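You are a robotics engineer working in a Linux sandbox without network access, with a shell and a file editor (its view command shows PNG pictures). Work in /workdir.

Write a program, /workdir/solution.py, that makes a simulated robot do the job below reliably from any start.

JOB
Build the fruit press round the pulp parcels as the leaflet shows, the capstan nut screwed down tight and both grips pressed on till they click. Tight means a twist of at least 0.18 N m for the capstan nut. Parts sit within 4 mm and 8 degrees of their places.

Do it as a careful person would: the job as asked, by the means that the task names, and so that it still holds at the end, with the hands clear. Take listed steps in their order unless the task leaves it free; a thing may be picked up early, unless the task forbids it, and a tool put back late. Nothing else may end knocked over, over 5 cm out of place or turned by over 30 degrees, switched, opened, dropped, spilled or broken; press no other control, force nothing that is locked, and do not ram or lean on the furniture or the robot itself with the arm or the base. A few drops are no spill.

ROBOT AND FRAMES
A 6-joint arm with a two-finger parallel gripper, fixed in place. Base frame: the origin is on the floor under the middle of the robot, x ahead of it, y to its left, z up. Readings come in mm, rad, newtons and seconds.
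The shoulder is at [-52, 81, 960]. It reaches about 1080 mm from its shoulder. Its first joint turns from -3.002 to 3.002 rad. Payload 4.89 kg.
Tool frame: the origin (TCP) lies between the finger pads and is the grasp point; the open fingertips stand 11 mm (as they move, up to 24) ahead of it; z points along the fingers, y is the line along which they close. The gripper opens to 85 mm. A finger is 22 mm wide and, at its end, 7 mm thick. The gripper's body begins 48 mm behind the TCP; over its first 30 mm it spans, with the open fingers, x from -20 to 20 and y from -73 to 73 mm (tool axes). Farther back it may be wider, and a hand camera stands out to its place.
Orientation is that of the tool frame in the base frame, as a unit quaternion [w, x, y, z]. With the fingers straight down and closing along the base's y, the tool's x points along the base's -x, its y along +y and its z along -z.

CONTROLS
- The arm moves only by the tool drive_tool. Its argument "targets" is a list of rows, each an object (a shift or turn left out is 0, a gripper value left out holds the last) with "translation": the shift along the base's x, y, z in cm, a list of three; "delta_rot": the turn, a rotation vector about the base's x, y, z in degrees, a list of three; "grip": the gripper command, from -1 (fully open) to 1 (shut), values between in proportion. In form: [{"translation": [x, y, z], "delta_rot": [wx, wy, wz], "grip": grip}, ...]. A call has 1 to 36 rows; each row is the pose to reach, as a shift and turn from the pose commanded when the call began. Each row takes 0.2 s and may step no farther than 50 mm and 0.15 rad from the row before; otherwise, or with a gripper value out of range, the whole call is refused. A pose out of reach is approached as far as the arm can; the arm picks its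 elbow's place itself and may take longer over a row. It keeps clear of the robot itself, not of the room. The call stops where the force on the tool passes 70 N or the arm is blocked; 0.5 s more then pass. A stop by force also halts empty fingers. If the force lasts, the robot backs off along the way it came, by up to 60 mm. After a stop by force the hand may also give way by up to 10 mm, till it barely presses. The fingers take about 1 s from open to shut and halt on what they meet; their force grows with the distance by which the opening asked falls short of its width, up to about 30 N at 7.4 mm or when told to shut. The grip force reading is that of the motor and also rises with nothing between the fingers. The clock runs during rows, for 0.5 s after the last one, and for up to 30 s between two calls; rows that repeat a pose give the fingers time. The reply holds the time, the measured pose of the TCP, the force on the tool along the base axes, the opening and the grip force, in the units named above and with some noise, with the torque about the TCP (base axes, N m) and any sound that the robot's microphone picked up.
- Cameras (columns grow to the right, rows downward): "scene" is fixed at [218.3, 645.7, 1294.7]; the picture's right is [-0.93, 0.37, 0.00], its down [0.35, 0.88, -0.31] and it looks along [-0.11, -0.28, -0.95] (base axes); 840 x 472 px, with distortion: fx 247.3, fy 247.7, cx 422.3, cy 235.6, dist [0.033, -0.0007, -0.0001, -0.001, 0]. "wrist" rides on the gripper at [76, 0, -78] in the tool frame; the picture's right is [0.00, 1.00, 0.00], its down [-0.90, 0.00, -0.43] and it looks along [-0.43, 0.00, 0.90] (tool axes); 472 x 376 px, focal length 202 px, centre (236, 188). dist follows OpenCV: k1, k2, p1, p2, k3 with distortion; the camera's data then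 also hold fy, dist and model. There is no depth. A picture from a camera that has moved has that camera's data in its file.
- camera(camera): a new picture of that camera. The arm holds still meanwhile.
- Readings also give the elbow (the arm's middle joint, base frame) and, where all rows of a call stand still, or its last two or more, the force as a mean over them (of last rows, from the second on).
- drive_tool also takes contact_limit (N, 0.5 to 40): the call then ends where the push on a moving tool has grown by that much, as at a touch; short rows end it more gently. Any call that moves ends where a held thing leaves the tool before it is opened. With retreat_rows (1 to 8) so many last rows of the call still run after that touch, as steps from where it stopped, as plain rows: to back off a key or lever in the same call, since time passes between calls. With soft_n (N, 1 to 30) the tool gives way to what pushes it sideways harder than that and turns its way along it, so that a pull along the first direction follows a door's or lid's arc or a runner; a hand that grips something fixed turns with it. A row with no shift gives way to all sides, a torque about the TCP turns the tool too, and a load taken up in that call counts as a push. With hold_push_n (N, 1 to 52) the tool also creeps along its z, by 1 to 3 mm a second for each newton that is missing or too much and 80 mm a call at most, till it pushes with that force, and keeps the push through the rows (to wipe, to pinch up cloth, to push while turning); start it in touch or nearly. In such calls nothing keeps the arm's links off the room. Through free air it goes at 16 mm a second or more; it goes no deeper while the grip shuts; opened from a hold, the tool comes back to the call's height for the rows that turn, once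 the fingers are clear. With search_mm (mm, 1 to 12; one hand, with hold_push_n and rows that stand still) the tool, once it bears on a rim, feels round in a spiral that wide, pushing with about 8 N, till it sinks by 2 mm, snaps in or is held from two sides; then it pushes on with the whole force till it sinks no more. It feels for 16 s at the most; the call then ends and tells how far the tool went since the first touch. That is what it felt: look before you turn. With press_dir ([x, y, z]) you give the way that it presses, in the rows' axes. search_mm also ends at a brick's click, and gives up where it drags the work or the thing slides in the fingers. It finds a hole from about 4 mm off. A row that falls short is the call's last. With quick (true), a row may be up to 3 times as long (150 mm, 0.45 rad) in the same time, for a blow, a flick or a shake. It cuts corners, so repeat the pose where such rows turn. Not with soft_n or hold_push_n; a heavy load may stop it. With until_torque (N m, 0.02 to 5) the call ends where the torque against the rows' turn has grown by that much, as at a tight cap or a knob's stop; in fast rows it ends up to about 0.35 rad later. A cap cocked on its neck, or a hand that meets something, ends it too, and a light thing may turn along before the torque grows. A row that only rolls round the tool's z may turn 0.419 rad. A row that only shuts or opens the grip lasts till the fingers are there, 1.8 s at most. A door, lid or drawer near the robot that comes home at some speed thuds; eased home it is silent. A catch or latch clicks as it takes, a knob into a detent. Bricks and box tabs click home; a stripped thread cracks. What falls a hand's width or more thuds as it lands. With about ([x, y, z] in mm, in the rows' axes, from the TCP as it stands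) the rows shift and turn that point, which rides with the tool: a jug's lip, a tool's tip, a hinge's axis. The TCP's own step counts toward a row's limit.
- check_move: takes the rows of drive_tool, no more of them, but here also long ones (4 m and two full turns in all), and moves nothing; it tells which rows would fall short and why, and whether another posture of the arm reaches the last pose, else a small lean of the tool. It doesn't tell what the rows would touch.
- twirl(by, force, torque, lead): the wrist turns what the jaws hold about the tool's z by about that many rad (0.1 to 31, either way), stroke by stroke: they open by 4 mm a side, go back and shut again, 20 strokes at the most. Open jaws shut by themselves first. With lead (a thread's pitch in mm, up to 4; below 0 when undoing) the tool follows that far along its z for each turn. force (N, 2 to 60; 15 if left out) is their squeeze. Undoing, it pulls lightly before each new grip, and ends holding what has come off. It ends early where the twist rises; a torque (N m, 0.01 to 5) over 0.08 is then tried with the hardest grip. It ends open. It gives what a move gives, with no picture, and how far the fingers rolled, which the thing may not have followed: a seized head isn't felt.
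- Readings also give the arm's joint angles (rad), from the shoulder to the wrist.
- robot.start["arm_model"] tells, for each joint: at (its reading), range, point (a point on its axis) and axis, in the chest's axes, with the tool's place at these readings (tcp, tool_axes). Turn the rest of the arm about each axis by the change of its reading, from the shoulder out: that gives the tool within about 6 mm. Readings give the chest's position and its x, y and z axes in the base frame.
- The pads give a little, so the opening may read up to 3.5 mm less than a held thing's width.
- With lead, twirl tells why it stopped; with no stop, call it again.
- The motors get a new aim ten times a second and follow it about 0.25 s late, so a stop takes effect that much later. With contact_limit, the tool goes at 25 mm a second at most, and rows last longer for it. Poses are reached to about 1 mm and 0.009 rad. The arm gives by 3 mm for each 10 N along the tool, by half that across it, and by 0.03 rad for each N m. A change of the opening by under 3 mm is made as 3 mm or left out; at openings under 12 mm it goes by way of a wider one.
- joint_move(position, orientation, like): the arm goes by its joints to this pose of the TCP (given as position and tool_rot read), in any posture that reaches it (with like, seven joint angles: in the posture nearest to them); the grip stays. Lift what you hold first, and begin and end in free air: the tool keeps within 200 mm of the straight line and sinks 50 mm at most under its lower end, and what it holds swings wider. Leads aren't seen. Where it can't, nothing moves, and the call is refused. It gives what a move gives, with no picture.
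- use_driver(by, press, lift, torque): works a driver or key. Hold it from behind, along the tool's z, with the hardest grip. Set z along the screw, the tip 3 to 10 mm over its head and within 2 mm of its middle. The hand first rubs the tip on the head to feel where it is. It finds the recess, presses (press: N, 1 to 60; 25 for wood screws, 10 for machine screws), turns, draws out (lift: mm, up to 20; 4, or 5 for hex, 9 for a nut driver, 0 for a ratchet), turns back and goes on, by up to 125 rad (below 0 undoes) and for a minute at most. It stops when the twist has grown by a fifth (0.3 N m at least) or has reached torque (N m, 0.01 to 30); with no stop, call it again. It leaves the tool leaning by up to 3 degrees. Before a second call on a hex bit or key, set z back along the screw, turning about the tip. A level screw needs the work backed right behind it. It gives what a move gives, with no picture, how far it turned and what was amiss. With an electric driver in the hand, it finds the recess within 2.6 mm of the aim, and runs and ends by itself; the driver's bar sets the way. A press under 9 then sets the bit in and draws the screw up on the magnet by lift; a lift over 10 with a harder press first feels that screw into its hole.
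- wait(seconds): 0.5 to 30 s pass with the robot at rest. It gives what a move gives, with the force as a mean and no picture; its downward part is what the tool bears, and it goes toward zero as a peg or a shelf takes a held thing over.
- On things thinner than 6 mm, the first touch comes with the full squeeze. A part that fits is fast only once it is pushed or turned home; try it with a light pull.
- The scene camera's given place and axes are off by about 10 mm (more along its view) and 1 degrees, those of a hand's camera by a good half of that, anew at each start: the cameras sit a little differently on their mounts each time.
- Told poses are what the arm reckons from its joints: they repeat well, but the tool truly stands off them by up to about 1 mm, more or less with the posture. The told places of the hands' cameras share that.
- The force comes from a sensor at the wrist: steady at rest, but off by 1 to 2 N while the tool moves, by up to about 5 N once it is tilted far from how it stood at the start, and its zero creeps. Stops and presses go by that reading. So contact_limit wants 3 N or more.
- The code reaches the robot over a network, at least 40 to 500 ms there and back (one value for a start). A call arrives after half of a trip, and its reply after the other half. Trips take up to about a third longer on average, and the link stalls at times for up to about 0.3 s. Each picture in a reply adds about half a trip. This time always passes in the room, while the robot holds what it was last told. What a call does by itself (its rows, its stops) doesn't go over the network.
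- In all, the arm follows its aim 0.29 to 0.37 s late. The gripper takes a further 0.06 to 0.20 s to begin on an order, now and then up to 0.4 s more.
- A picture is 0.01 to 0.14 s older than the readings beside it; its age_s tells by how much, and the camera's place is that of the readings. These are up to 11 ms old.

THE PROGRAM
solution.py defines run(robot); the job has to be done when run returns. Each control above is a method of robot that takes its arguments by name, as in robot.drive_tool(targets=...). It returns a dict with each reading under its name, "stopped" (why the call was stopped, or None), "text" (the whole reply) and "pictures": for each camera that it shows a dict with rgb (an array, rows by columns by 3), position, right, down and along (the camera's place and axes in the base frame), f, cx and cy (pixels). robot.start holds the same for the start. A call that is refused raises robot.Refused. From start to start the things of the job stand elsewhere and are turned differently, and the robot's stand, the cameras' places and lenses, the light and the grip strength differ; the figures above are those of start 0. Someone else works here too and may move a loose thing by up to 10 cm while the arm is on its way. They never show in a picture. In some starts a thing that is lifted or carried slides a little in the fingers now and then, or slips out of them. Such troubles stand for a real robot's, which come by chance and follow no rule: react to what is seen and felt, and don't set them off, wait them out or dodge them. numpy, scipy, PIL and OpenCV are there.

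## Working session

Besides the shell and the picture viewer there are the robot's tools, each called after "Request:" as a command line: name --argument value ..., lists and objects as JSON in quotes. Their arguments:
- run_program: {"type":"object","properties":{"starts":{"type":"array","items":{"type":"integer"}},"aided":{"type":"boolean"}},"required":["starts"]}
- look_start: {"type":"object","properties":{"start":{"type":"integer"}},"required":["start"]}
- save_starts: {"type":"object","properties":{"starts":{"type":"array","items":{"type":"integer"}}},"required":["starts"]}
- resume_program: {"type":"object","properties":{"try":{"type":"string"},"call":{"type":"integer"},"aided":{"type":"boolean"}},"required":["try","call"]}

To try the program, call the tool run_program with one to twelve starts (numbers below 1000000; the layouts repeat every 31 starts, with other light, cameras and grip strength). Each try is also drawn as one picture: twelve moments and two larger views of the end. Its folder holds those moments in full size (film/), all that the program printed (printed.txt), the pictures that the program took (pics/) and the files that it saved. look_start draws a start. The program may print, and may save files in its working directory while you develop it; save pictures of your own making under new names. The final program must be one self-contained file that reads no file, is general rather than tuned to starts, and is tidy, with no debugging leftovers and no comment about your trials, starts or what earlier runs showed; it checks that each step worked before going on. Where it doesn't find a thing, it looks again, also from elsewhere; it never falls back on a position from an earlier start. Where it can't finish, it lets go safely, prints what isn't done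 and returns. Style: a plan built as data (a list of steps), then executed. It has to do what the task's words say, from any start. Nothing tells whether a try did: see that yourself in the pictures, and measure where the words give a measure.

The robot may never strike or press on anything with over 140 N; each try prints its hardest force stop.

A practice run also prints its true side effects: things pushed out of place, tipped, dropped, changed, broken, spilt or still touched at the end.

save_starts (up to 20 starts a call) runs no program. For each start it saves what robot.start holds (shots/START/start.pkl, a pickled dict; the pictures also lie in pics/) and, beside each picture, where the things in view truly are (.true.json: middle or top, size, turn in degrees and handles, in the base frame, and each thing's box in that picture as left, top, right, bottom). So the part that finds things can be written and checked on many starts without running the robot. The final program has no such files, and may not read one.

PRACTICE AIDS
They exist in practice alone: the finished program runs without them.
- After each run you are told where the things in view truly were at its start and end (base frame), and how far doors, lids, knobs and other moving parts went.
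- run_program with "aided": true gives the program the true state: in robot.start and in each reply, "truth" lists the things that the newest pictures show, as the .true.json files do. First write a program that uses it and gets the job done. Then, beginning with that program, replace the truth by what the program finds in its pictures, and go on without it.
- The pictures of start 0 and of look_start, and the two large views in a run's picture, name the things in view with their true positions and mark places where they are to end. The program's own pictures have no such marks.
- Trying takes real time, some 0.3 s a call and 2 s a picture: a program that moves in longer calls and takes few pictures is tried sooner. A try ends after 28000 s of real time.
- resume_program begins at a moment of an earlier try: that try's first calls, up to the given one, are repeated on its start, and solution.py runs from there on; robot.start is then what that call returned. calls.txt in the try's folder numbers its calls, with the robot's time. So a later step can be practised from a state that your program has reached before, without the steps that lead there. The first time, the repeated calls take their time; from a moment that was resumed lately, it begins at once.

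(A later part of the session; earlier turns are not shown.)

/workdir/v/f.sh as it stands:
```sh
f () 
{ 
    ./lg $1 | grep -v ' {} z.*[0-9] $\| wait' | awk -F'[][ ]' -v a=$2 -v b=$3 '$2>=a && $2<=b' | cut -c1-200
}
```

```bash
cd /workdir && . v/f.sh; f 024_start13 30 290
```

```text
[36 53s] pan [681.8 78.8 739.8] [0. 0. 96.7] mount [0.9 -5.8 -9.3] [0.3 0.2 0.1] stock block 1.26 block 1.20 board 1.16 board 1.12 grip 1.12 disc 1.11 plate 1.11 grip 1.08 half 1.07 parcel 1.07 nut 1.
[37 68s] ===== 1 drain disc over the spindle real 110 cpu 17
[37 68s] move disc True cost 3.4 tilt 46 cam low op 40 at [562. 291. 759.] r 580 cpu 1.0
[39 73s] recheck disc True [-0.9 -1.3 -0.8] [0. 0. -0.] ag 0.69 at [561. 289. 758.]
[41 77s] {cl: 6.0} z 773.8 F [1.7, 2.6, 0.0] T [-0.29, 0.13, -0.14] op 40.3 0.1 
[44 80s] held disc False [-0. 0. 0.] [0. 0. 0.] ag 0.34 n 344 fits 23 op 23.6 Fz -0.7
[44 80s] !!!!! Setback the disc has slipped
[47 85s] {cl: 6.0} z 798.7 F [2.7, 2.2, 0.9] T [-0.24, 0.26, -0.03] op 23.6 24.7 stopped in row 6: 
[52 92s] seek disc -> None
[52 92s] recover -> None
[52 92s] move disc True cost 5.5 tilt 55 cam high op 40 at [563. 290. 758.] r 581 cpu 1.0
[54 99s] recheck disc True [-0.8 -0.6 0.4] [0. 0. -0.4] ag 0.66 at [562. 290. 758.]
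[56 103s] {cl: 6.0} z 771.9 F [2.6, 3.1, -0.7] T [-0.24, 0.12, -0.04] op 40.3 0.1 
[59 106s] held disc True [0.7 -0.2 0.2] [-0.3 0.1 -0.1] ag 0.71 n 252 fits 2 op 24.7 Fz -2.3
[61 110s] held disc True [0.1 -0. -0.2] [0. 0.1 0.] ag 0.70 n 253 fits 2 op 24.7 Fz -2.0
[61 110s] press [0. 0. 0. 0.] ag 0.00 n 2
[63 119s] {cl: 6.0} z 838.0 F [2.8, 2.8, -1.2] T [-0.26, 0.19, -0.19] op 24.7 24.0 
[64 121s] {cl: 6.0} z 826.9 F [1.4, 2.0, 0.2] T [-0.17, 0.14, -0.16] op 24.7 24.6 stopped in row 8: 
[64 121s] lowered disc [0.3 -0. 0.]
[69 131s] press [-0.1 -0.1 0.1 -0.1] ag 0.88 n 1356
[69 131s] onpress disc ag 0.95 n 404 [-0.3 0.4 57.] [0. 0. 104.9] moved [-0.4 -0.3 1.]
[69 131s] sits_right -> True
[70 132s] ===== 2 first pulp parcel real 182 cpu 20
[70 132s] move parcel True cost 5.1 tilt 28 cam low op 56 at [729. 282. 770.] r 726 cpu 1.7
[72 138s] recheck parcel True [-0.7 -1.2 -0.1] [0. 0. -0.4] ag 0.60 at [729. 280. 770.]
[74 142s] {cl: 6.0} z 795.6 F [1.1, 1.2, 0.5] T [-0.2, 0.15, 0.0] op 56.2 0.1 
[77 145s] held parcel True [0.3 0.6 0.5] [0.2 0.2 -0.1] ag 0.74 n 133 fits 2 op 38.4 Fz -1.6
[79 150s] held parcel True [-0.3 0.1 -0.1] [0.4 0.2 -0.1] ag 0.81 n 135 fits 2 op 38.4 Fz -2.8
[79 150s] press [-0.1 -0.7 -0.7 0.] ag 0.76 n 1268
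[81 154s] {cl: 6.0} z 861.0 F [1.2, 1.0, -2.4] T [-0.18, 0.13, 0.12] op 38.4 24.6 
[82 156s] {cl: 6.0} z 854.8 F [1.6, 1.0, -0.4] T [-0.23, 0.08, 0.11] op 38.4 24.7 stopped in row 7: 
[82 156s] lowered parcel [-0.7 0.4 0.7]
[87 164s] press [0.3 0.8 0.7 -0.] ag 0.80 n 1438
[87 164s] onpress parcel ag 0.75 n 155 [0. 37.2 58.9] [0. 0. 0.2] moved [-1.9 -0.2 -0.6]
[87 164s] sits_right -> True
[88 165s] ===== 3 second pulp parcel real 217 cpu 23
[88 165s] move parcel True cost 5.6 tilt 28 cam low op 56 at [492. 128. 769.] r 451 cpu 0.7
[90 170s] recheck parcel True [-0.7 -1.1 0.1] [0. 0. -0.8] ag 0.66 at [493. 127. 769.]
[92 174s] {cl: 6.0} z 795.0 F [1.3, 1.2, -0.4] T [-0.17, 0.12, 0.08] op 55.9 0.0 
[95 178s] held parcel True [-0.3 0.6 0.] [-0.3 0.3 -0.3] ag 0.84 n 138 fits 2 op 38.4 Fz -3.0
[98 187s] held parcel True [-0.1 -0.1 0.] [-0.1 0.1 0.1] ag 0.82 n 138 fits 2 op 38.4 Fz -0.9
[98 187s] press [-0.2 0.7 -0.6 0.1] ag 0.73 n 1169
[100 191s] {cl: 6.0} z 860.0 F [-2.0, -1.0, -1.3] T [0.23, -0.26, 0.11] op 38.4 23.9 
[101 194s] {cl: 6.0} z 854.1 F [-2.3, -0.7, 1.3] T [0.21, -0.37, 0.16] op 38.4 24.7 stopped in row 7: 
[101 194s] lowered parcel [0.7 0. 0.4]
[106 201s] press [-0.3 -0.6 0.4 -0.2] ag 0.78 n 1385
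[106 201s] onpress parcel ag 0.71 n 142 [-0.2 -36. 59.1] [0. 0. 179.7] moved [0.7 -0.1 -0.4]
[106 201s] sits_right -> True
[107 203s] ===== 4 first basket half real 261 cpu 24
[107 203s] move half True cost 3.1 tilt 38 cam low op 25 at [793. 498. 784.] r 886 cpu 0.3
[109 206s] recheck half True [-0.4 -0.3 -1.6] [0. 0. -0.1] ag 0.77 at [793. 498. 782.]
[111 210s] {cl: 6.0} z 837.0 F [2.1, 2.7, 0.1] T [-0.34, 0.21, -0.14] op 25.1 0.1 
[114 213s] held half True [-0.1 -0.1 0.2] [1.5 0.2 1.4] ag 0.77 n 848 fits 2 op 10.3 Fz -2.3
[116 219s] held half True [0. -0. 0.1] [0. 0. -0.2] ag 0.73 n 846 fits 2 op 10.3 Fz -0.2
[116 219s] press [0. 1. -0.5 0.3] ag 0.67 n 626
[118 225s] {cl: 6.0} z 906.2 F [-2.7, -1.1, -0.4] T [0.26, -0.33, 0.2] op 10.3 24.2 
[119 228s] {cl: 6.0} z 892.1 F [-2.6, -2.0, 4.9] T [0.21, -0.37, 0.22] op 10.3 24.4 
[119 228s] lowered half [1.1 -0.2 -0.2]
[124 236s] press [0.4 -1. 0.2 -0.3] ag 0.74 n 1950
[124 236s] onpress half ag 0.79 n 856 [-0.1 -40.7 55.2] [-0. -0. -179.8] moved [0.7 -0. -0.8]
[124 236s] sits_right -> True
[125 237s] ===== 5 second basket half real 304 cpu 25
[125 237s] move half True cost 3.7 tilt 38 cam low op 25 at [534. 513. 784.] r 698 cpu 0.2
[127 241s] recheck half True [0.4 -0.3 -2.] [0. 0. -0.1] ag 0.76 at [534. 513. 782.]
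[129 244s] {cl: 6.0} z 836.9 F [-1.1, 1.3, 1.6] T [-0.05, -0.03, -0.08] op 25.1 0.1 
[132 247s] held half True [0.5 -0.1 -0.1] [-0.4 -0. -0.3] ag 0.73 n 848 fits 2 op 9.9 Fz -0.5
[134 253s] held half True [4.5 0. 1.2] [0.7 -1.1 0.2] ag 0.71 n 867 fits 23 op 9.9 Fz -0.7
[134 253s] press [0.4 0.7 -0.3 -0.] ag 0.72 n 676
[136 260s] {cl: 6.0} z 910.5 F [-3.1, -1.4, -0.9] T [0.26, -0.28, 0.25] op 9.9 24.8 
[137 263s] {cl: 6.0} z 896.1 F [-2.6, -1.4, 0.4] T [0.22, -0.3, 0.22] op 9.9 24.5 stopped in row 12: 
[137 263s] lowered half [-0.5 -1.2 -0.1]
[142 270s] press [-0.2 -1. 0.5 0.4] ag 0.67 n 2668
[142 270s] onpress half ag 0.75 n 1285 [-0.5 40.8 55.7] [0. 0. -0.5] moved [-0.7 -0.6 -0.3]
[142 270s] sits_right -> True
[143 272s] ===== 6 first locking staple real 345 cpu 27
[143 272s] move staple True cost 2.2 tilt 0 cam low op 22 at [491. -268. 769.] r 508 cpu 0.1
[145 275s] recheck staple True [-0.5 -0. -0.1] [0. 0. 0.8] ag 0.67 at [490. -268. 769.]
[147 278s] {cl: 6.0} z 806.5 F [-0.3, 0.2, 0.2] T [-0.05, -0.05, 0.01] op 22.4 0.2 
[150 281s] held staple True [-0.2 -0.2 -0.2] [-0.1 0.1 -0.6] ag 0.72 n 119 fits 2 op 8.0 Fz -0.2
[152 288s] held staple True [0.2 0.1 0.2] [0.2 -0. 0.5] ag 0.68 n 119 fits 2 op 8.0 Fz 0.2
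[152 288s] press [-0.6 -0.5 -0.2 -0.] ag 0.76 n 2603
[154 293s] {cl: 6.0} z 909.4 F [-0.4, 0.4, 0.6] T [-0.06, -0.1, 0.01] op 8.0 24.4 stopped in row 19: 
[154 293s] lowered staple [0.2 0. 1.1]
[159 298s] press [0.4 0.1 -0.4 -0.] ag 0.73 n 3046
[159 298s] onpress staple ag 0.82 n 167 [83.9 0.4 106.8] [0. 0. -89.4] moved [-0.4 0.2 -0.2]
[159 298s] sits_right -> True
[160 300s] ===== 7 second locking staple real 380 cpu 28
[160 300s] move staple True cost 2.3 tilt 0 cam low op 22 at [500. -307. 769.] r 537 cpu 0.0
[162 304s] recheck staple True [-0.1 -0.2 -0.] [0. 0. 1.1] ag 0.57 at [500. -307. 769.]
[164 307s] {cl: 6.0} z 806.1 F [-0.3, 0.3, 0.3] T [-0.06, -0.06, 0.01] op 22.4 0.0 
[167 310s] held staple True [-0.5 -0.1 -0.4] [-0.1 0. -0.5] ag 0.75 n 119 fits 2 op 8.0 Fz -0.2
[169 314s] held staple True [-1.1 -0.1 3.] [2.1 -6.7 0.8] ag 0.76 n 151 fits 23 op 8.0 Fz 0.0
[169 314s] press [-0.3 1. 0.7 -0.] ag 0.72 n 2787
[171 318s] {cl: 6.0} z 938.3 F [-0.3, -0.9, 0.4] T [0.09, -0.07, 0.0] op 8.0 24.3 stopped in row 10: 
[172 320s] {cl: 13.0} z 938.2 F [-1.3, 0.3, 1.0] T [0.01, -0.18, 0.0] op 8.0 24.5 stopped in row 6: 
[174 321s] held staple True [0.1 -0. -0.] [-0.1 0.1 0.2] ag 0.73 n 106 fits 2 op 8.0 Fz -0.7
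[174 321s] press [0.1 0.1 -0.3 0.1] ag 0.73 n 2667
[176 324s] {cl: 6.0} z 938.3 F [-0.6, -0.1, 0.2] T [0.0, -0.1, 0.01] op 8.0 25.1 stopped in row 10: 
[177 342s] {'hold_push_n': 13.0, 'press_dir': [0, 0, -1], 'search_mm': 3} z 937.3 F [0.4, 0.5, 8.2] T [0.1, -0.15, -0.01] op 8.0 24.9 
[178 343s] {cl: 13.0} z 936.8 F [-0.8, -0.2, -0.4] T [0.04, -0.13, -0.01] op 8.0 24.9 stopped in row 6: 
[180 344s] held staple True [-0.5 -0.4 -0.4] [-0.2 0.1 -0.8] ag 0.77 n 104 fits 2 op 8.0 Fz -1.2
[180 344s] press [0.3 -0.1 0.2 -0.] ag 0.56 n 2674
[182 348s] {cl: 6.0} z 936.6 F [-1.0, -0.6, 0.5] T [0.05, -0.16, 0.0] op 8.0 24.7 stopped in row 10: 
[183 350s] {cl: 13.0} z 936.6 F [-1.0, 0.1, 1.1] T [-0.08, -0.12, 0.01] op 8.0 24.1 stopped in row 6: 
[185 351s] held staple True [-0. 0. -0.] [-0.2 0. 0.1] ag 0.75 n 104 fits 2 op 8.0 Fz -0.6
[185 351s] press [0.3 -0.1 0.4 0.] ag 0.59 n 2662
[187 355s] {cl: 6.0} z 936.9 F [-0.9, -1.0, 0.3] T [0.09, -0.13, 0.0] op 8.0 25.0 stopped in row 10: 
[188 356s] {cl: 13.0} z 936.7 F [-0.4, 0.3, 0.7] T [-0.04, -0.01, 0.0] op 8.0 24.9 stopped in row 6: 
[190 358s] held staple True [-0. -0.1 0.] [-0.3 0.1 -0.3] ag 0.78 n 104 fits 2 op 8.0 Fz -0.5
[190 358s] press [-0.3 0.2 0.2 -0.1] ag 0.57 n 2697
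[192 361s] {cl: 6.0} z 935.0 F [-0.4, 0.3, 0.5] T [-0.03, -0.09, 0.01] op 8.0 24.5 stopped in row 10: 
[193 378s] {'hold_push_n': 13.0, 'press_dir': [0, 0, -1], 'search_mm': 3} z 934.5 F [0.7, -1.9, 7.1] T [-0.2, -0.09, 0.06] op 8.0 24.8 
[194 380s] {cl: 13.0} z 933.5 F [-1.0, -0.2, -0.5] T [0.02, -0.17, 0.01] op 8.0 25.0 stopped in row 6: 
[196 381s] held staple True [0.7 0.1 -3.] [-0.2 5.8 0.4] ag 0.60 n 118 fits 1 op 8.0 Fz 0.0
[196 381s] press [0.1 -0.2 0.1 -0.9] ag 0.54 n 2676
[198 385s] {cl: 6.0} z 933.3 F [-0.7, 0.2, -0.7] T [-0.08, -0.1, 0.01] op 8.0 25.0 stopped in row 10: 
[199 389s] {cl: 13.0} z 908.2 F [-6.5, -1.8, 8.3] T [-0.01, -0.13, -0.01] op 8.0 24.9 
[199 389s] lowered staple [-1.6 1.5 -0.4]
[204 396s] press [-0.3 0.6 -0.2 -0.4] ag 0.51 n 3047
[204 396s] onpress staple ag 0.78 n 163 [-81.4 3.8 106.1] [0. 0. -87.7] moved [-4. 2. -0.9]
[206 399s] press [0. -0.3 0.3 -0.2] ag 0.57 n 2810
[206 399s] onpress staple ag 0.75 n 167 [-81.9 3. 106.6] [0. 0. -87.6] moved [0.9 -0.5 0.4]
[208 404s] press [-0.1 0.7 -1. -0.2] ag 0.45 n 3163
[208 404s] onpress staple ag 0.89 n 158 [-82. 2.8 106.5] [0. 0. -88.1] moved [0.2 -0. -0.1]
[208 404s] sits_right -> False
[208 404s] move staple True cost 4.5 tilt 0 cam low op 22 at [686. -2. 871.] r 626 cpu 0.1
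[210 408s] recheck staple True [-1.1 -0. 0.1] [0. 0. 2.] ag 0.63 at [685. -2. 871.]
[212 411s] {cl: 6.0} z 908.3 F [-0.9, -0.2, 0.9] T [0.02, -0.13, 0.0] op 22.4 0.0 
[215 414s] held staple True [0.1 -0.3 0.] [-0.7 -0. -0.7] ag 0.66 n 119 fits 2 op 8.0 Fz -0.5
[217 416s] held staple True [-0.5 0.1 -0.5] [1. -0. 0.7] ag 0.70 n 119 fits 2 op 8.0 Fz 0.2
[217 416s] press [-0.6 0.1 0.7 -0.7] ag 0.45 n 2754
[219 420s] {cl: 6.0} z 936.2 F [-0.2, 0.8, 0.5] T [-0.15, -0.01, 0.01] op 8.0 24.5 stopped in row 9: 
[220 421s] {cl: 13.0} z 936.1 F [-0.8, -1.0, 2.0] T [0.02, -0.06, 0.0] op 8.0 25.1 stopped in row 6: 
[222 422s] held staple True [0.1 -0. -0.] [0.3 0. 0.1] ag 0.64 n 120 fits 2 op 8.0 Fz 0.1
[222 422s] press [-0.1 -0.1 0.4 -0.2] ag 0.45 n 2706
[224 428s] {cl: 6.0} z 908.5 F [-0.9, 0.5, 0.6] T [0.08, 0.0, 0.05] op 8.0 24.6 stopped in row 19: 
[224 428s] lowered staple [-0.5 -0.3 -0.5]
[229 433s] press [0.3 0.2 -0.5 -0.3] ag 0.52 n 3027
[229 433s] onpress staple ag 0.88 n 168 [-83.6 2.2 106.9] [0. 0. -88.] moved [-2.2 -0.1 -0.1]
[229 433s] sits_right -> True
[230 435s] ===== 8 first pressing board real 631 cpu 31
[230 435s] move board True cost 8.7 tilt 38 cam low op 31 at [861. -328. 759.] r 865 cpu 0.9
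[232 439s] recheck board True [0.1 0.5 -1.4] [0. 0. -0.] ag 0.74 at [861. -328. 758.]
[234 443s] {cl: 6.0} z 779.9 F [1.3, 1.4, 0.5] T [-0.23, 0.15, -0.1] op 31.2 0.1 
[237 446s] held board True [-0.2 -0.2 0.1] [0.5 0.4 -0.5] ag 0.75 n 258 fits 2 op 16.0 Fz -1.3
[239 452s] held board True [0.1 0.1 -0.1] [-0.3 0. 0.] ag 0.84 n 258 fits 2 op 16.0 Fz -1.9
[239 452s] press [-0.1 -0.9 -0.5 0.7] ag 0.42 n 1930
[241 454s] {cl: 6.0} z 926.1 F [2.5, 1.9, -1.9] T [-0.13, 0.25, 0.3] op 16.0 25.1 
[242 456s] {cl: 6.0} z 920.0 F [1.7, -0.4, -1.3] T [-0.26, 0.05, 0.21] op 16.0 24.9 stopped in row 7: 
[243 458s] {cl: 13.0} z 911.3 F [2.7, -0.5, -2.1] T [-0.14, 0.15, 0.25] op 16.0 25.2 stopped in row 8: 
[245 460s] held board True [0.2 0.1 3.4] [-0.6 -10.9 -0.] ag 0.52 n 368 fits 23 op 16.0 Fz -1.6
[245 460s] press [0.5 -1. 0.4 0.] ag 0.45 n 1803
[247 463s] {cl: 6.0} z 930.5 F [1.4, 1.1, -1.5] T [-0.13, 0.15, 0.14] op 16.0 24.8 
[248 466s] {cl: 6.0} z 910.5 F [2.1, -1.8, -2.1] T [-0.24, 0.06, 0.16] op 16.0 24.3 stopped in row 10: 
[249 477s] {'hold_push_n': 13.0, 'press_dir': [0, 0, -1], 'search_mm': 3} z 897.2 F [0.8, 0.9, 0.1] T [-0.15, 0.06, 0.12] op 16.0 25.2 
[249 477s] lowered board [3.2 2.2 -3.8]
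[254 484s] press [-0.3 0.9 0.1 0.5] ag 0.42 n 3106
[254 484s] onpress board ag 0.81 n 372 [-2.1 -32.8 117.1] [0. 0. 177.6] moved [3.5 -1.8 -0.5]
[256 488s] press [0.3 0.3 0.4 -0.1] ag 0.53 n 3072
[256 488s] onpress board ag 0.78 n 370 [-2.7 -32.8 117.] [0. 0. 177.5] moved [0. -0.5 -0.1]
[258 493s] press [-0.5 0.5 -0.9 -0.9] ag 0.47 n 3016
[258 493s] onpress board ag 0.68 n 403 [-1.7 -33.1 118.2] [0. 0. 178.7] moved [0.3 1. 1.2]
[258 493s] sits_right -> False
[258 493s] move board True cost 10.5 tilt 38 cam high op 31 at [493. -160. 759.] r 462 cpu 0.9
[260 498s] recheck board True [-0.5 0.2 -0.7] [0. 0. -0.3] ag 0.78 at [494. -160. 759.]
[262 502s] {cl: 6.0} z 781.2 F [-1.7, -0.4, -1.6] T [0.06, -0.05, -0.01] op 31.2 0.1 
[265 505s] held board True [-0.5 -0.1 -0.] [0.2 -0.3 0.2] ag 0.82 n 205 fits 2 op 16.0 Fz -2.7
[266 506s] {} z [513.8, -164.7, 919.7] F [-1.9, -1.1, -1.5] T [0.14, -0.06, -0.11] op 0.0 19.1 stopped in row 4: the held thing left the tool; the commanded pose is now the measured one
[266 506s] !!!!! Setback the arm was stopped: stopped in row 4: the held thing left the tool; the commanded pose is now the measured one
[271 512s] seek board -> None
[271 512s] recover -> None
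[271 512s] move board True cost 10.4 tilt 38 cam high op 31 at [531. -140. 757.] r 492 cpu 0.8
[273 515s] recheck board True [-0. 0.4 0.2] [0. 0. -0.] ag 0.81 at [531. -141. 757.]
[275 518s] {cl: 6.0} z 779.5 F [-1.8, -0.7, -1.3] T [0.12, -0.1, -0.08] op 31.5 0.1 
[278 521s] held board True [0.3 -0.3 0.] [-0.1 0.2 0.3] ag 0.80 n 205 fits 2 op 16.0 Fz -3.0
[279 523s] {} z [551.1, -147.4, 948.7] F [-2.5, -1.0, -1.2] T [0.16, -0.15, -0.13] op 0.0 20.2 heard: thud|stopped in row 5: the held thing left the tool; the commanded pose is now the measured one
[279 523s] !!!!! Setback the arm was stopped: stopped in row 5: the held thing left the tool; the commanded pose is now the measured one
[284 528s] seek board -> None
[284 528s] recover -> None
[284 528s] move board True cost 10.4 tilt 38 cam high op 31 at [533. -139. 757.] r 493 cpu 0.9
[286 532s] recheck board True [-0. 0.4 0.2] [0. 0. 0.1] ag 0.82 at [533. -139. 757.]
[288 536s] {cl: 6.0} z 779.7 F [-1.0, -0.6, -1.6] T [0.12, 0.05, -0.02] op 30.8 0.0 
```

View /workdir/runs/024_start13/film.png

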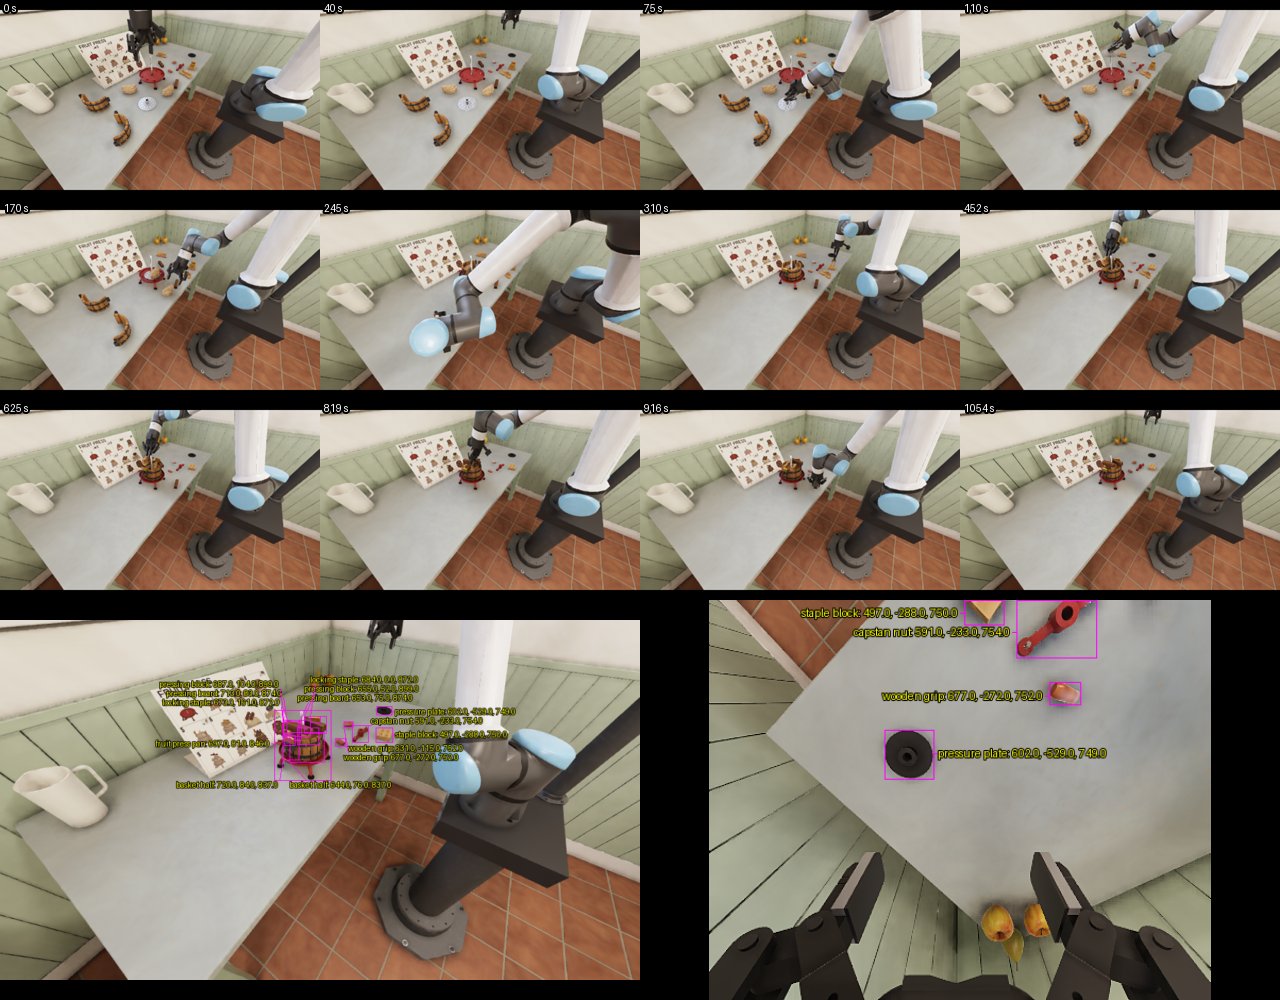

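```bash
cd /workdir && . v/f.sh; f 024_start13 290 425 | sed -E 's/ T \[[^]]*\]//' | cut -c1-150; cat v/show.py; ls runs/024_start13/; ls runs/024_start13/dbg | tr '\n' ' ' | cut -c1-1500
```

```text
[291 539s] held board True [0.3 -0.3 0.] [0. 0. 0.3] ag 0.77 n 203 fits 2 op 16.0 Fz -2.8
[293 544s] held board True [0.1 -0.2 -0.2] [-0. 0.2 0.3] ag 0.87 n 207 fits 2 op 16.0 Fz -2.0
[293 544s] press [0.7 -1.2 0.6 0.8] ag 0.43 n 1250
[295 547s] {cl: 6.0} z 926.6 F [1.1, 1.2, -2.0] op 16.0 25.0 
[296 550s] {cl: 6.0} z 896.8 F [1.3, 1.9, 3.6] op 16.0 24.5 
[296 550s] lowered board [0.1 0.4 -0.5]
[301 559s] press [-0.1 0.8 -0.1 -0.3] ag 0.53 n 3071
[301 559s] onpress board ag 0.78 n 403 [-1. 29.1 116.8] [0. 0. 0.7] moved [0.4 -1. -0.8]
[301 559s] sits_right -> True
[302 560s] ===== 9 second pressing board real 804 cpu 39
[302 560s] move board False cost 25.4 tilt 14 cam low op 82 at [715. 81. 875.] r 660 cpu 5.7
[304 570s] recheck board True [1.1 0.3 -0.2] [0. 0. -0.1] ag 0.61 at [715. 80. 875.]
[306 574s] {cl: 6.0} z 898.2 F [0.2, 0.3, -1.1] op 82.1 0.1 
[309 578s] held board True [-3.1 -0.8 0.1] [3.2 2.3 1.9] ag 0.43 n 334 fits 23 op 17.9 Fz -5.8
[311 584s] held board True [-4.1 0.3 4.7] [-0.6 -3.4 -1.7] ag 0.75 n 274 fits 1 op 16.3 Fz 0.1
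[313 587s] {cl: 6.0} z 783.5 F [-0.1, 1.1, 0.8] op 16.3 25.1 stopped in row 10: 
[315 590s] put_down -> None
[315 590s] move board True cost 8.2 tilt 38 cam low op 31 at [592. 448. 757.] r 695 cpu 0.3
[318 593s] recheck board True [0.7 0.3 -0.7] [0. 0. 0.1] ag 0.79 at [591. 447. 757.]
[320 597s] {cl: 6.0} z 779.5 F [1.3, 2.0, 0.4] op 31.5 0.0 
[323 600s] held board True [-0.8 -0.1 -0.3] [0.2 0.3 -0.6] ag 0.78 n 258 fits 2 op 16.0 Fz -1.6
[324 604s] {} z [670.1, 275.5, 1009.4] F [1.5, 2.2, -0.5] op 0.0 19.7 heard: thud|stopped in row 13: the held thing left the tool; the commanded pose 
[324 604s] !!!!! Setback the arm was stopped: stopped in row 13: the held thing left the tool; the commanded pose is now the measured one
[329 610s] seek board -> None
[329 610s] recover -> None
[329 610s] move board True cost 8.5 tilt 38 cam low op 31 at [643. 369. 757.] r 690 cpu 0.6
[331 613s] recheck board True [0.9 0.9 0.2] [0. 0. -0.1] ag 0.74 at [643. 367. 757.]
[333 617s] {cl: 6.0} z 778.7 F [1.8, 2.0, -0.4] op 31.2 0.0 
[336 620s] held board True [-0.4 -0.2 -0.6] [0.2 -0.1 -0.1] ag 0.78 n 263 fits 2 op 16.0 Fz -1.6
[338 625s] held board True [0.1 0. -0.2] [-0.4 0.1 0.] ag 0.79 n 257 fits 2 op 16.0 Fz -1.8
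[338 625s] press [-0.4 -1.7 0.4 0.9] ag 0.40 n 2009
[340 628s] {cl: 6.0} z 926.2 F [2.0, 0.9, -2.4] op 16.0 24.4 
[341 630s] {cl: 6.0} z 913.9 F [1.0, 0.8, -2.1] op 16.0 24.4 stopped in row 8: 
[342 632s] {cl: 13.0} z 904.8 F [3.5, -0.8, -0.5] op 16.0 24.6 stopped in row 9: 
[344 634s] held board True [1.2 -0.2 -0.3] [-0.6 -15.2 -0.1] ag 0.68 n 356 fits 23 op 16.0 Fz -3.8
[344 634s] press [0.5 0.1 -0.3 -0.4] ag 0.41 n 1936
[344 634s] !!!!! Setback the board has turned too far in the fingers
[347 643s] {cl: 6.0} z 789.6 F [2.4, 1.7, -1.5] op 16.0 24.2 stopped in row 11: 
[352 649s] seek board -> None
[352 649s] recover -> None
[352 649s] move board True cost 8.7 tilt 46 cam low op 31 at [643. 377. 757.] r 694 cpu 0.7
[354 653s] recheck board True [0.7 0.4 0.2] [0. 0. 0.3] ag 0.76 at [642. 376. 757.]
[356 657s] {cl: 6.0} z 778.3 F [2.6, 2.5, -0.6] op 31.2 0.1 
[359 660s] held board True [-0.2 -0.2 -0.2] [-0.2 0.4 -0.5] ag 0.76 n 267 fits 2 op 16.0 Fz -1.9
[361 665s] held board True [3.2 -0.1 2.3] [-0. 2.3 0.4] ag 0.76 n 359 fits 23 op 16.0 Fz -2.6
[361 665s] press [-0.4 -0.3 -0.3 0.7] ag 0.39 n 1884
[363 668s] {cl: 6.0} z 928.4 F [1.5, 1.8, -2.8] op 16.0 25.0 
[364 670s] {cl: 6.0} z 916.5 F [2.7, -2.0, -4.0] op 16.0 24.4 stopped in row 7: 
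[365 672s] {cl: 13.0} z 911.0 F [3.2, 0.7, -2.8] op 16.0 24.5 stopped in row 7: 
[367 673s] held board True [1.3 -0.2 -0.1] [-0.9 -14.9 0.1] ag 0.67 n 392 fits 23 op 16.0 Fz -3.4
[367 673s] press [0.4 0.3 -0.1 0.2] ag 0.41 n 1795
[369 677s] {cl: 6.0} z 931.3 F [1.9, 1.2, -2.0] op 16.0 24.6 
[370 679s] {cl: 6.0} z 922.4 F [2.7, -2.7, -1.8] op 16.0 25.2 stopped in row 7: 
[371 683s] {'hold_push_n': 13.0, 'press_dir': [0, 0, -1], 'search_mm': 3} z 901.6 F [1.2, 1.1, -1.9] op 16.0 24.9 
[371 683s] lowered board [0.4 0.7 -0.4]
[376 691s] press [-0.2 1.2 -0.2 -0.5] ag 0.48 n 2981
[376 691s] onpress board ag 0.76 n 370 [0.4 -30.4 116.7] [0. 0. 179.9] moved [0.8 0.5 -0.9]
[376 691s] sits_right -> True
[377 693s] ===== 10 first pressing block real 1012 cpu 51
[377 693s] move block True cost 4.3 tilt 14 cam low op 39 at [762. -163. 753.] r 721 cpu 0.8
[379 696s] recheck block True [0.9 0.4 -0.4] [0. 0. -0.2] ag 0.91 at [761. -163. 753.]
[381 700s] {cl: 6.0} z 775.6 F [-0.7, 0.3, 1.4] op 39.1 0.1 
[384 703s] held block True [-0.5 -0.3 -0.2] [-0.1 0.3 -0.1] ag 0.95 n 117 fits 2 op 23.9 Fz -0.7
[386 707s] held block True [-0. 0. 0.1] [-0.3 0. 0.] ag 0.80 n 117 fits 2 op 23.9 Fz -0.3
[386 707s] press [-0.6 -0.1 -0.3 -1.7] ag 0.54 n 2832
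[388 712s] {cl: 6.0} z 931.1 F [-0.5, 0.0, 1.4] op 23.9 23.7 stopped in row 12: 
[389 713s] {cl: 13.0} z 930.5 F [-0.3, 0.5, 1.6] op 23.9 24.5 stopped in row 7: 
[391 715s] held block True [-0.1 0. 0.1] [-0.3 0.2 -0.3] ag 0.85 n 117 fits 2 op 23.9 Fz -0.5
[391 715s] press [-0.3 0.4 -0.2 0.1] ag 0.54 n 2765
[393 719s] {cl: 6.0} z 930.7 F [0.0, -0.2, 1.0] op 23.9 25.2 stopped in row 12: 
[394 736s] {'hold_push_n': 13.0, 'press_dir': [0, 0, -1], 'search_mm': 3} z 929.7 F [0.1, 1.4, 8.5] op 23.9 24.4 
[395 738s] {cl: 13.0} z 926.1 F [0.1, 0.3, 0.7] op 24.3 25.0 stopped in row 8: 
[397 740s] held block True [-1. -0.1 -0.5] [-1.2 -5.3 0.4] ag 0.83 n 118 fits 1 op 24.3 Fz -0.2
[397 740s] press [0.1 -0.1 -0.2 0.] ag 0.53 n 2780
[399 744s] {cl: 6.0} z 927.3 F [0.1, -0.3, 1.5] op 24.3 24.5 stopped in row 14: 
[400 746s] {cl: 13.0} z 927.0 F [-0.3, 0.5, 2.7] op 24.3 24.9 stopped in row 6: 
[402 747s] held block True [-0.3 -0.1 -0.3] [-0.1 -0.2 0.1] ag 0.86 n 119 fits 2 op 24.3 Fz -0.7
[402 747s] press [0.1 -0.2 -0.1 0.] ag 0.55 n 2725
[404 752s] {cl: 6.0} z 927.2 F [-0.1, 0.0, 0.7] op 24.3 24.9 stopped in row 14: 
[405 754s] {cl: 13.0} z 927.2 F [-0.7, 0.0, 2.1] op 24.3 25.1 stopped in row 6: 
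[407 755s] held block True [0.1 -0.1 0.1] [-0.2 -0.2 -0.] ag 0.85 n 119 fits 2 op 24.3 Fz -0.6
[407 755s] press [-0.2 0.2 -0.2 -0.] ag 0.56 n 2715
[409 759s] {cl: 6.0} z 927.7 F [-0.6, -0.4, 1.0] op 24.3 24.7 stopped in row 13: 
[410 777s] {'hold_push_n': 13.0, 'press_dir': [0, 0, -1], 'search_mm': 3} z 927.2 F [0.4, 1.8, 8.7] op 24.3 24.8 
[411 779s] {cl: 13.0} z 920.1 F [-0.8, -1.1, 15.4] op 23.9 24.6 
[411 779s] lowered block [-0.2 -0.6 0.5]
[416 784s] press [0.5 0.2 -0.1 0.5] ag 0.47 n 3179
[416 784s] onpress block ag 0.31 n 152 [-24. -0. 147.4] [-0. -0. -90.] moved [0. 0. 0.]
[416 784s] onpress block ag 0.33 n 152 [-24. -0. 147.4] [-0. -0. -90.] moved [0. 0. 0.]
[418 788s] press [0.5 -0.2 0.6 0.8] ag 0.49 n 3395
[418 788s] onpress block ag 0.20 n 186 [-24. -0. 147.4] [-0. -0. -90.] moved [0. 0. 0.]
[418 788s] onpress block ag 0.28 n 186 [-24. -0. 147.4] [-0. -0. -90.] moved [0. 0. 0.]
[420 793s] press [-0.3 0.5 -0.1 -0.4] ag 0.38 n 3072
[420 793s] onpress block ag 0.27 n 166 [-24. -0. 147.4] [-0. -0. -90.] moved [0. 0. 0.]
[420 793s] onpress block ag 0.29 n 170 [-24. -0. 147.4] [-0. -0. -90.] moved [0. 0. 0.]
[420 793s] sits_right -> False
[420 793s] move block True cost 4.7 tilt 14 cam low op 39 at [498. 11. 752.] r 438 cpu 0.7
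[422 797s] recheck block True [0.4 -0.8 -0.1] [0. 0. -0.] ag 0.94 at [499. 12. 752.]
[424 801s] {cl: 6.0} z 775.2 F [-1.3, -0.2, 0.8] op 39.1 0.0 
import sys,glob,cv2,u
d=sorted(glob.glob('/workdir/runs/*'+sys.argv[1]+'*'))[-1]
fs=[f for a in sys.argv[2:] for f in sorted(glob.glob(d+'/dbg/'+a+'*'))]
n=len(fs);sc=1 if n==1 else .8 if n<=2 else .55 if n<=6 else .4
print([f.split('/')[-1] for f in fs])
u.sheet([cv2.resize(cv2.imread(f),None,fx=sc,fy=sc,interpolation=cv2.INTER_AREA) for f in fs],min(n,2 if n<=2 else 3 if n<=6 else 4))
calls.txt
dbg
film
film.png
log.txt
pics
printed.txt
solution.py
state
views.pkl
039_recheck.jpg 044_held.jpg 054_recheck.jpg 059_held.jpg 061_held.jpg 061_press.jpg 069_on.jpg 069_press.jpg 072_recheck.jpg 077_held.jpg 079_held.jpg 079_press.jpg 087_on.jpg 087_press.jpg 090_recheck.jpg 095_held.jpg 098_held.jpg 098_press.jpg 106_on.jpg 106_press.jpg 109_recheck.jpg 114_held.jpg 116_held.jpg 116_press.jpg 124_on.jpg 124_press.jpg 127_recheck.jpg 132_held.jpg 134_held.jpg 134_press.jpg 142_on.jpg 142_press.jpg 145_recheck.jpg 150_held.jpg 152_held.jpg 152_press.jpg 159_on.jpg 159_press.jpg 162_recheck.jpg 167_held.jpg 169_held.jpg 169_press.jpg 174_held.jpg 174_press.jpg 180_held.jpg 180_press.jpg 185_held.jpg 185_press.jpg 190_held.jpg 190_press.jpg 196_held.jpg 196_press.jpg 204_on.jpg 204_press.jpg 206_on.jpg 206_press.jpg 208_on.jpg 208_press.jpg 210_recheck.jpg 215_held.jpg 217_held.jpg 217_press.jpg 222_held.jpg 222_press.jpg 229_on.jpg 229_press.jpg 232_recheck.jpg 237_held.jpg 239_held.jpg 239_press.jpg 245_held.jpg 245_press.jpg 254_on.jpg 254_press.jpg 256_on.jpg 256_press.jpg 258_on.jpg 258_press.jpg 260_recheck.jpg 265_held.jpg 273_recheck.jpg 278_held.jpg 286_recheck.jpg 291_held.jpg 293_held.jpg 293_press.jpg 301_on.jpg 301_press.jpg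 304_recheck.jpg 309_held.jpg 311_held.jpg 318_recheck.jpg 323_held.jpg 331_recheck.jpg 336_held.jpg 338_held.jpg 338_press.jpg 344_held.jpg 344_press.jpg 354_recheck.jpg 359_held.jpg 361_held.jpg 361_press.jpg 367_held.jpg 367_press.jpg 376_on.jpg 376_press.jpg 379_recheck.jpg 384_held.jpg 386_held.jpg 386_press.
```

```bash
cd /workdir/v && python3 show.py 024_start13 159_press 169_held 196_held 229_press 301_press 416_press
```

```text
['159_press.jpg', '169_held.jpg', '196_held.jpg', '229_press.jpg', '301_press.jpg', '416_press.jpg']
```

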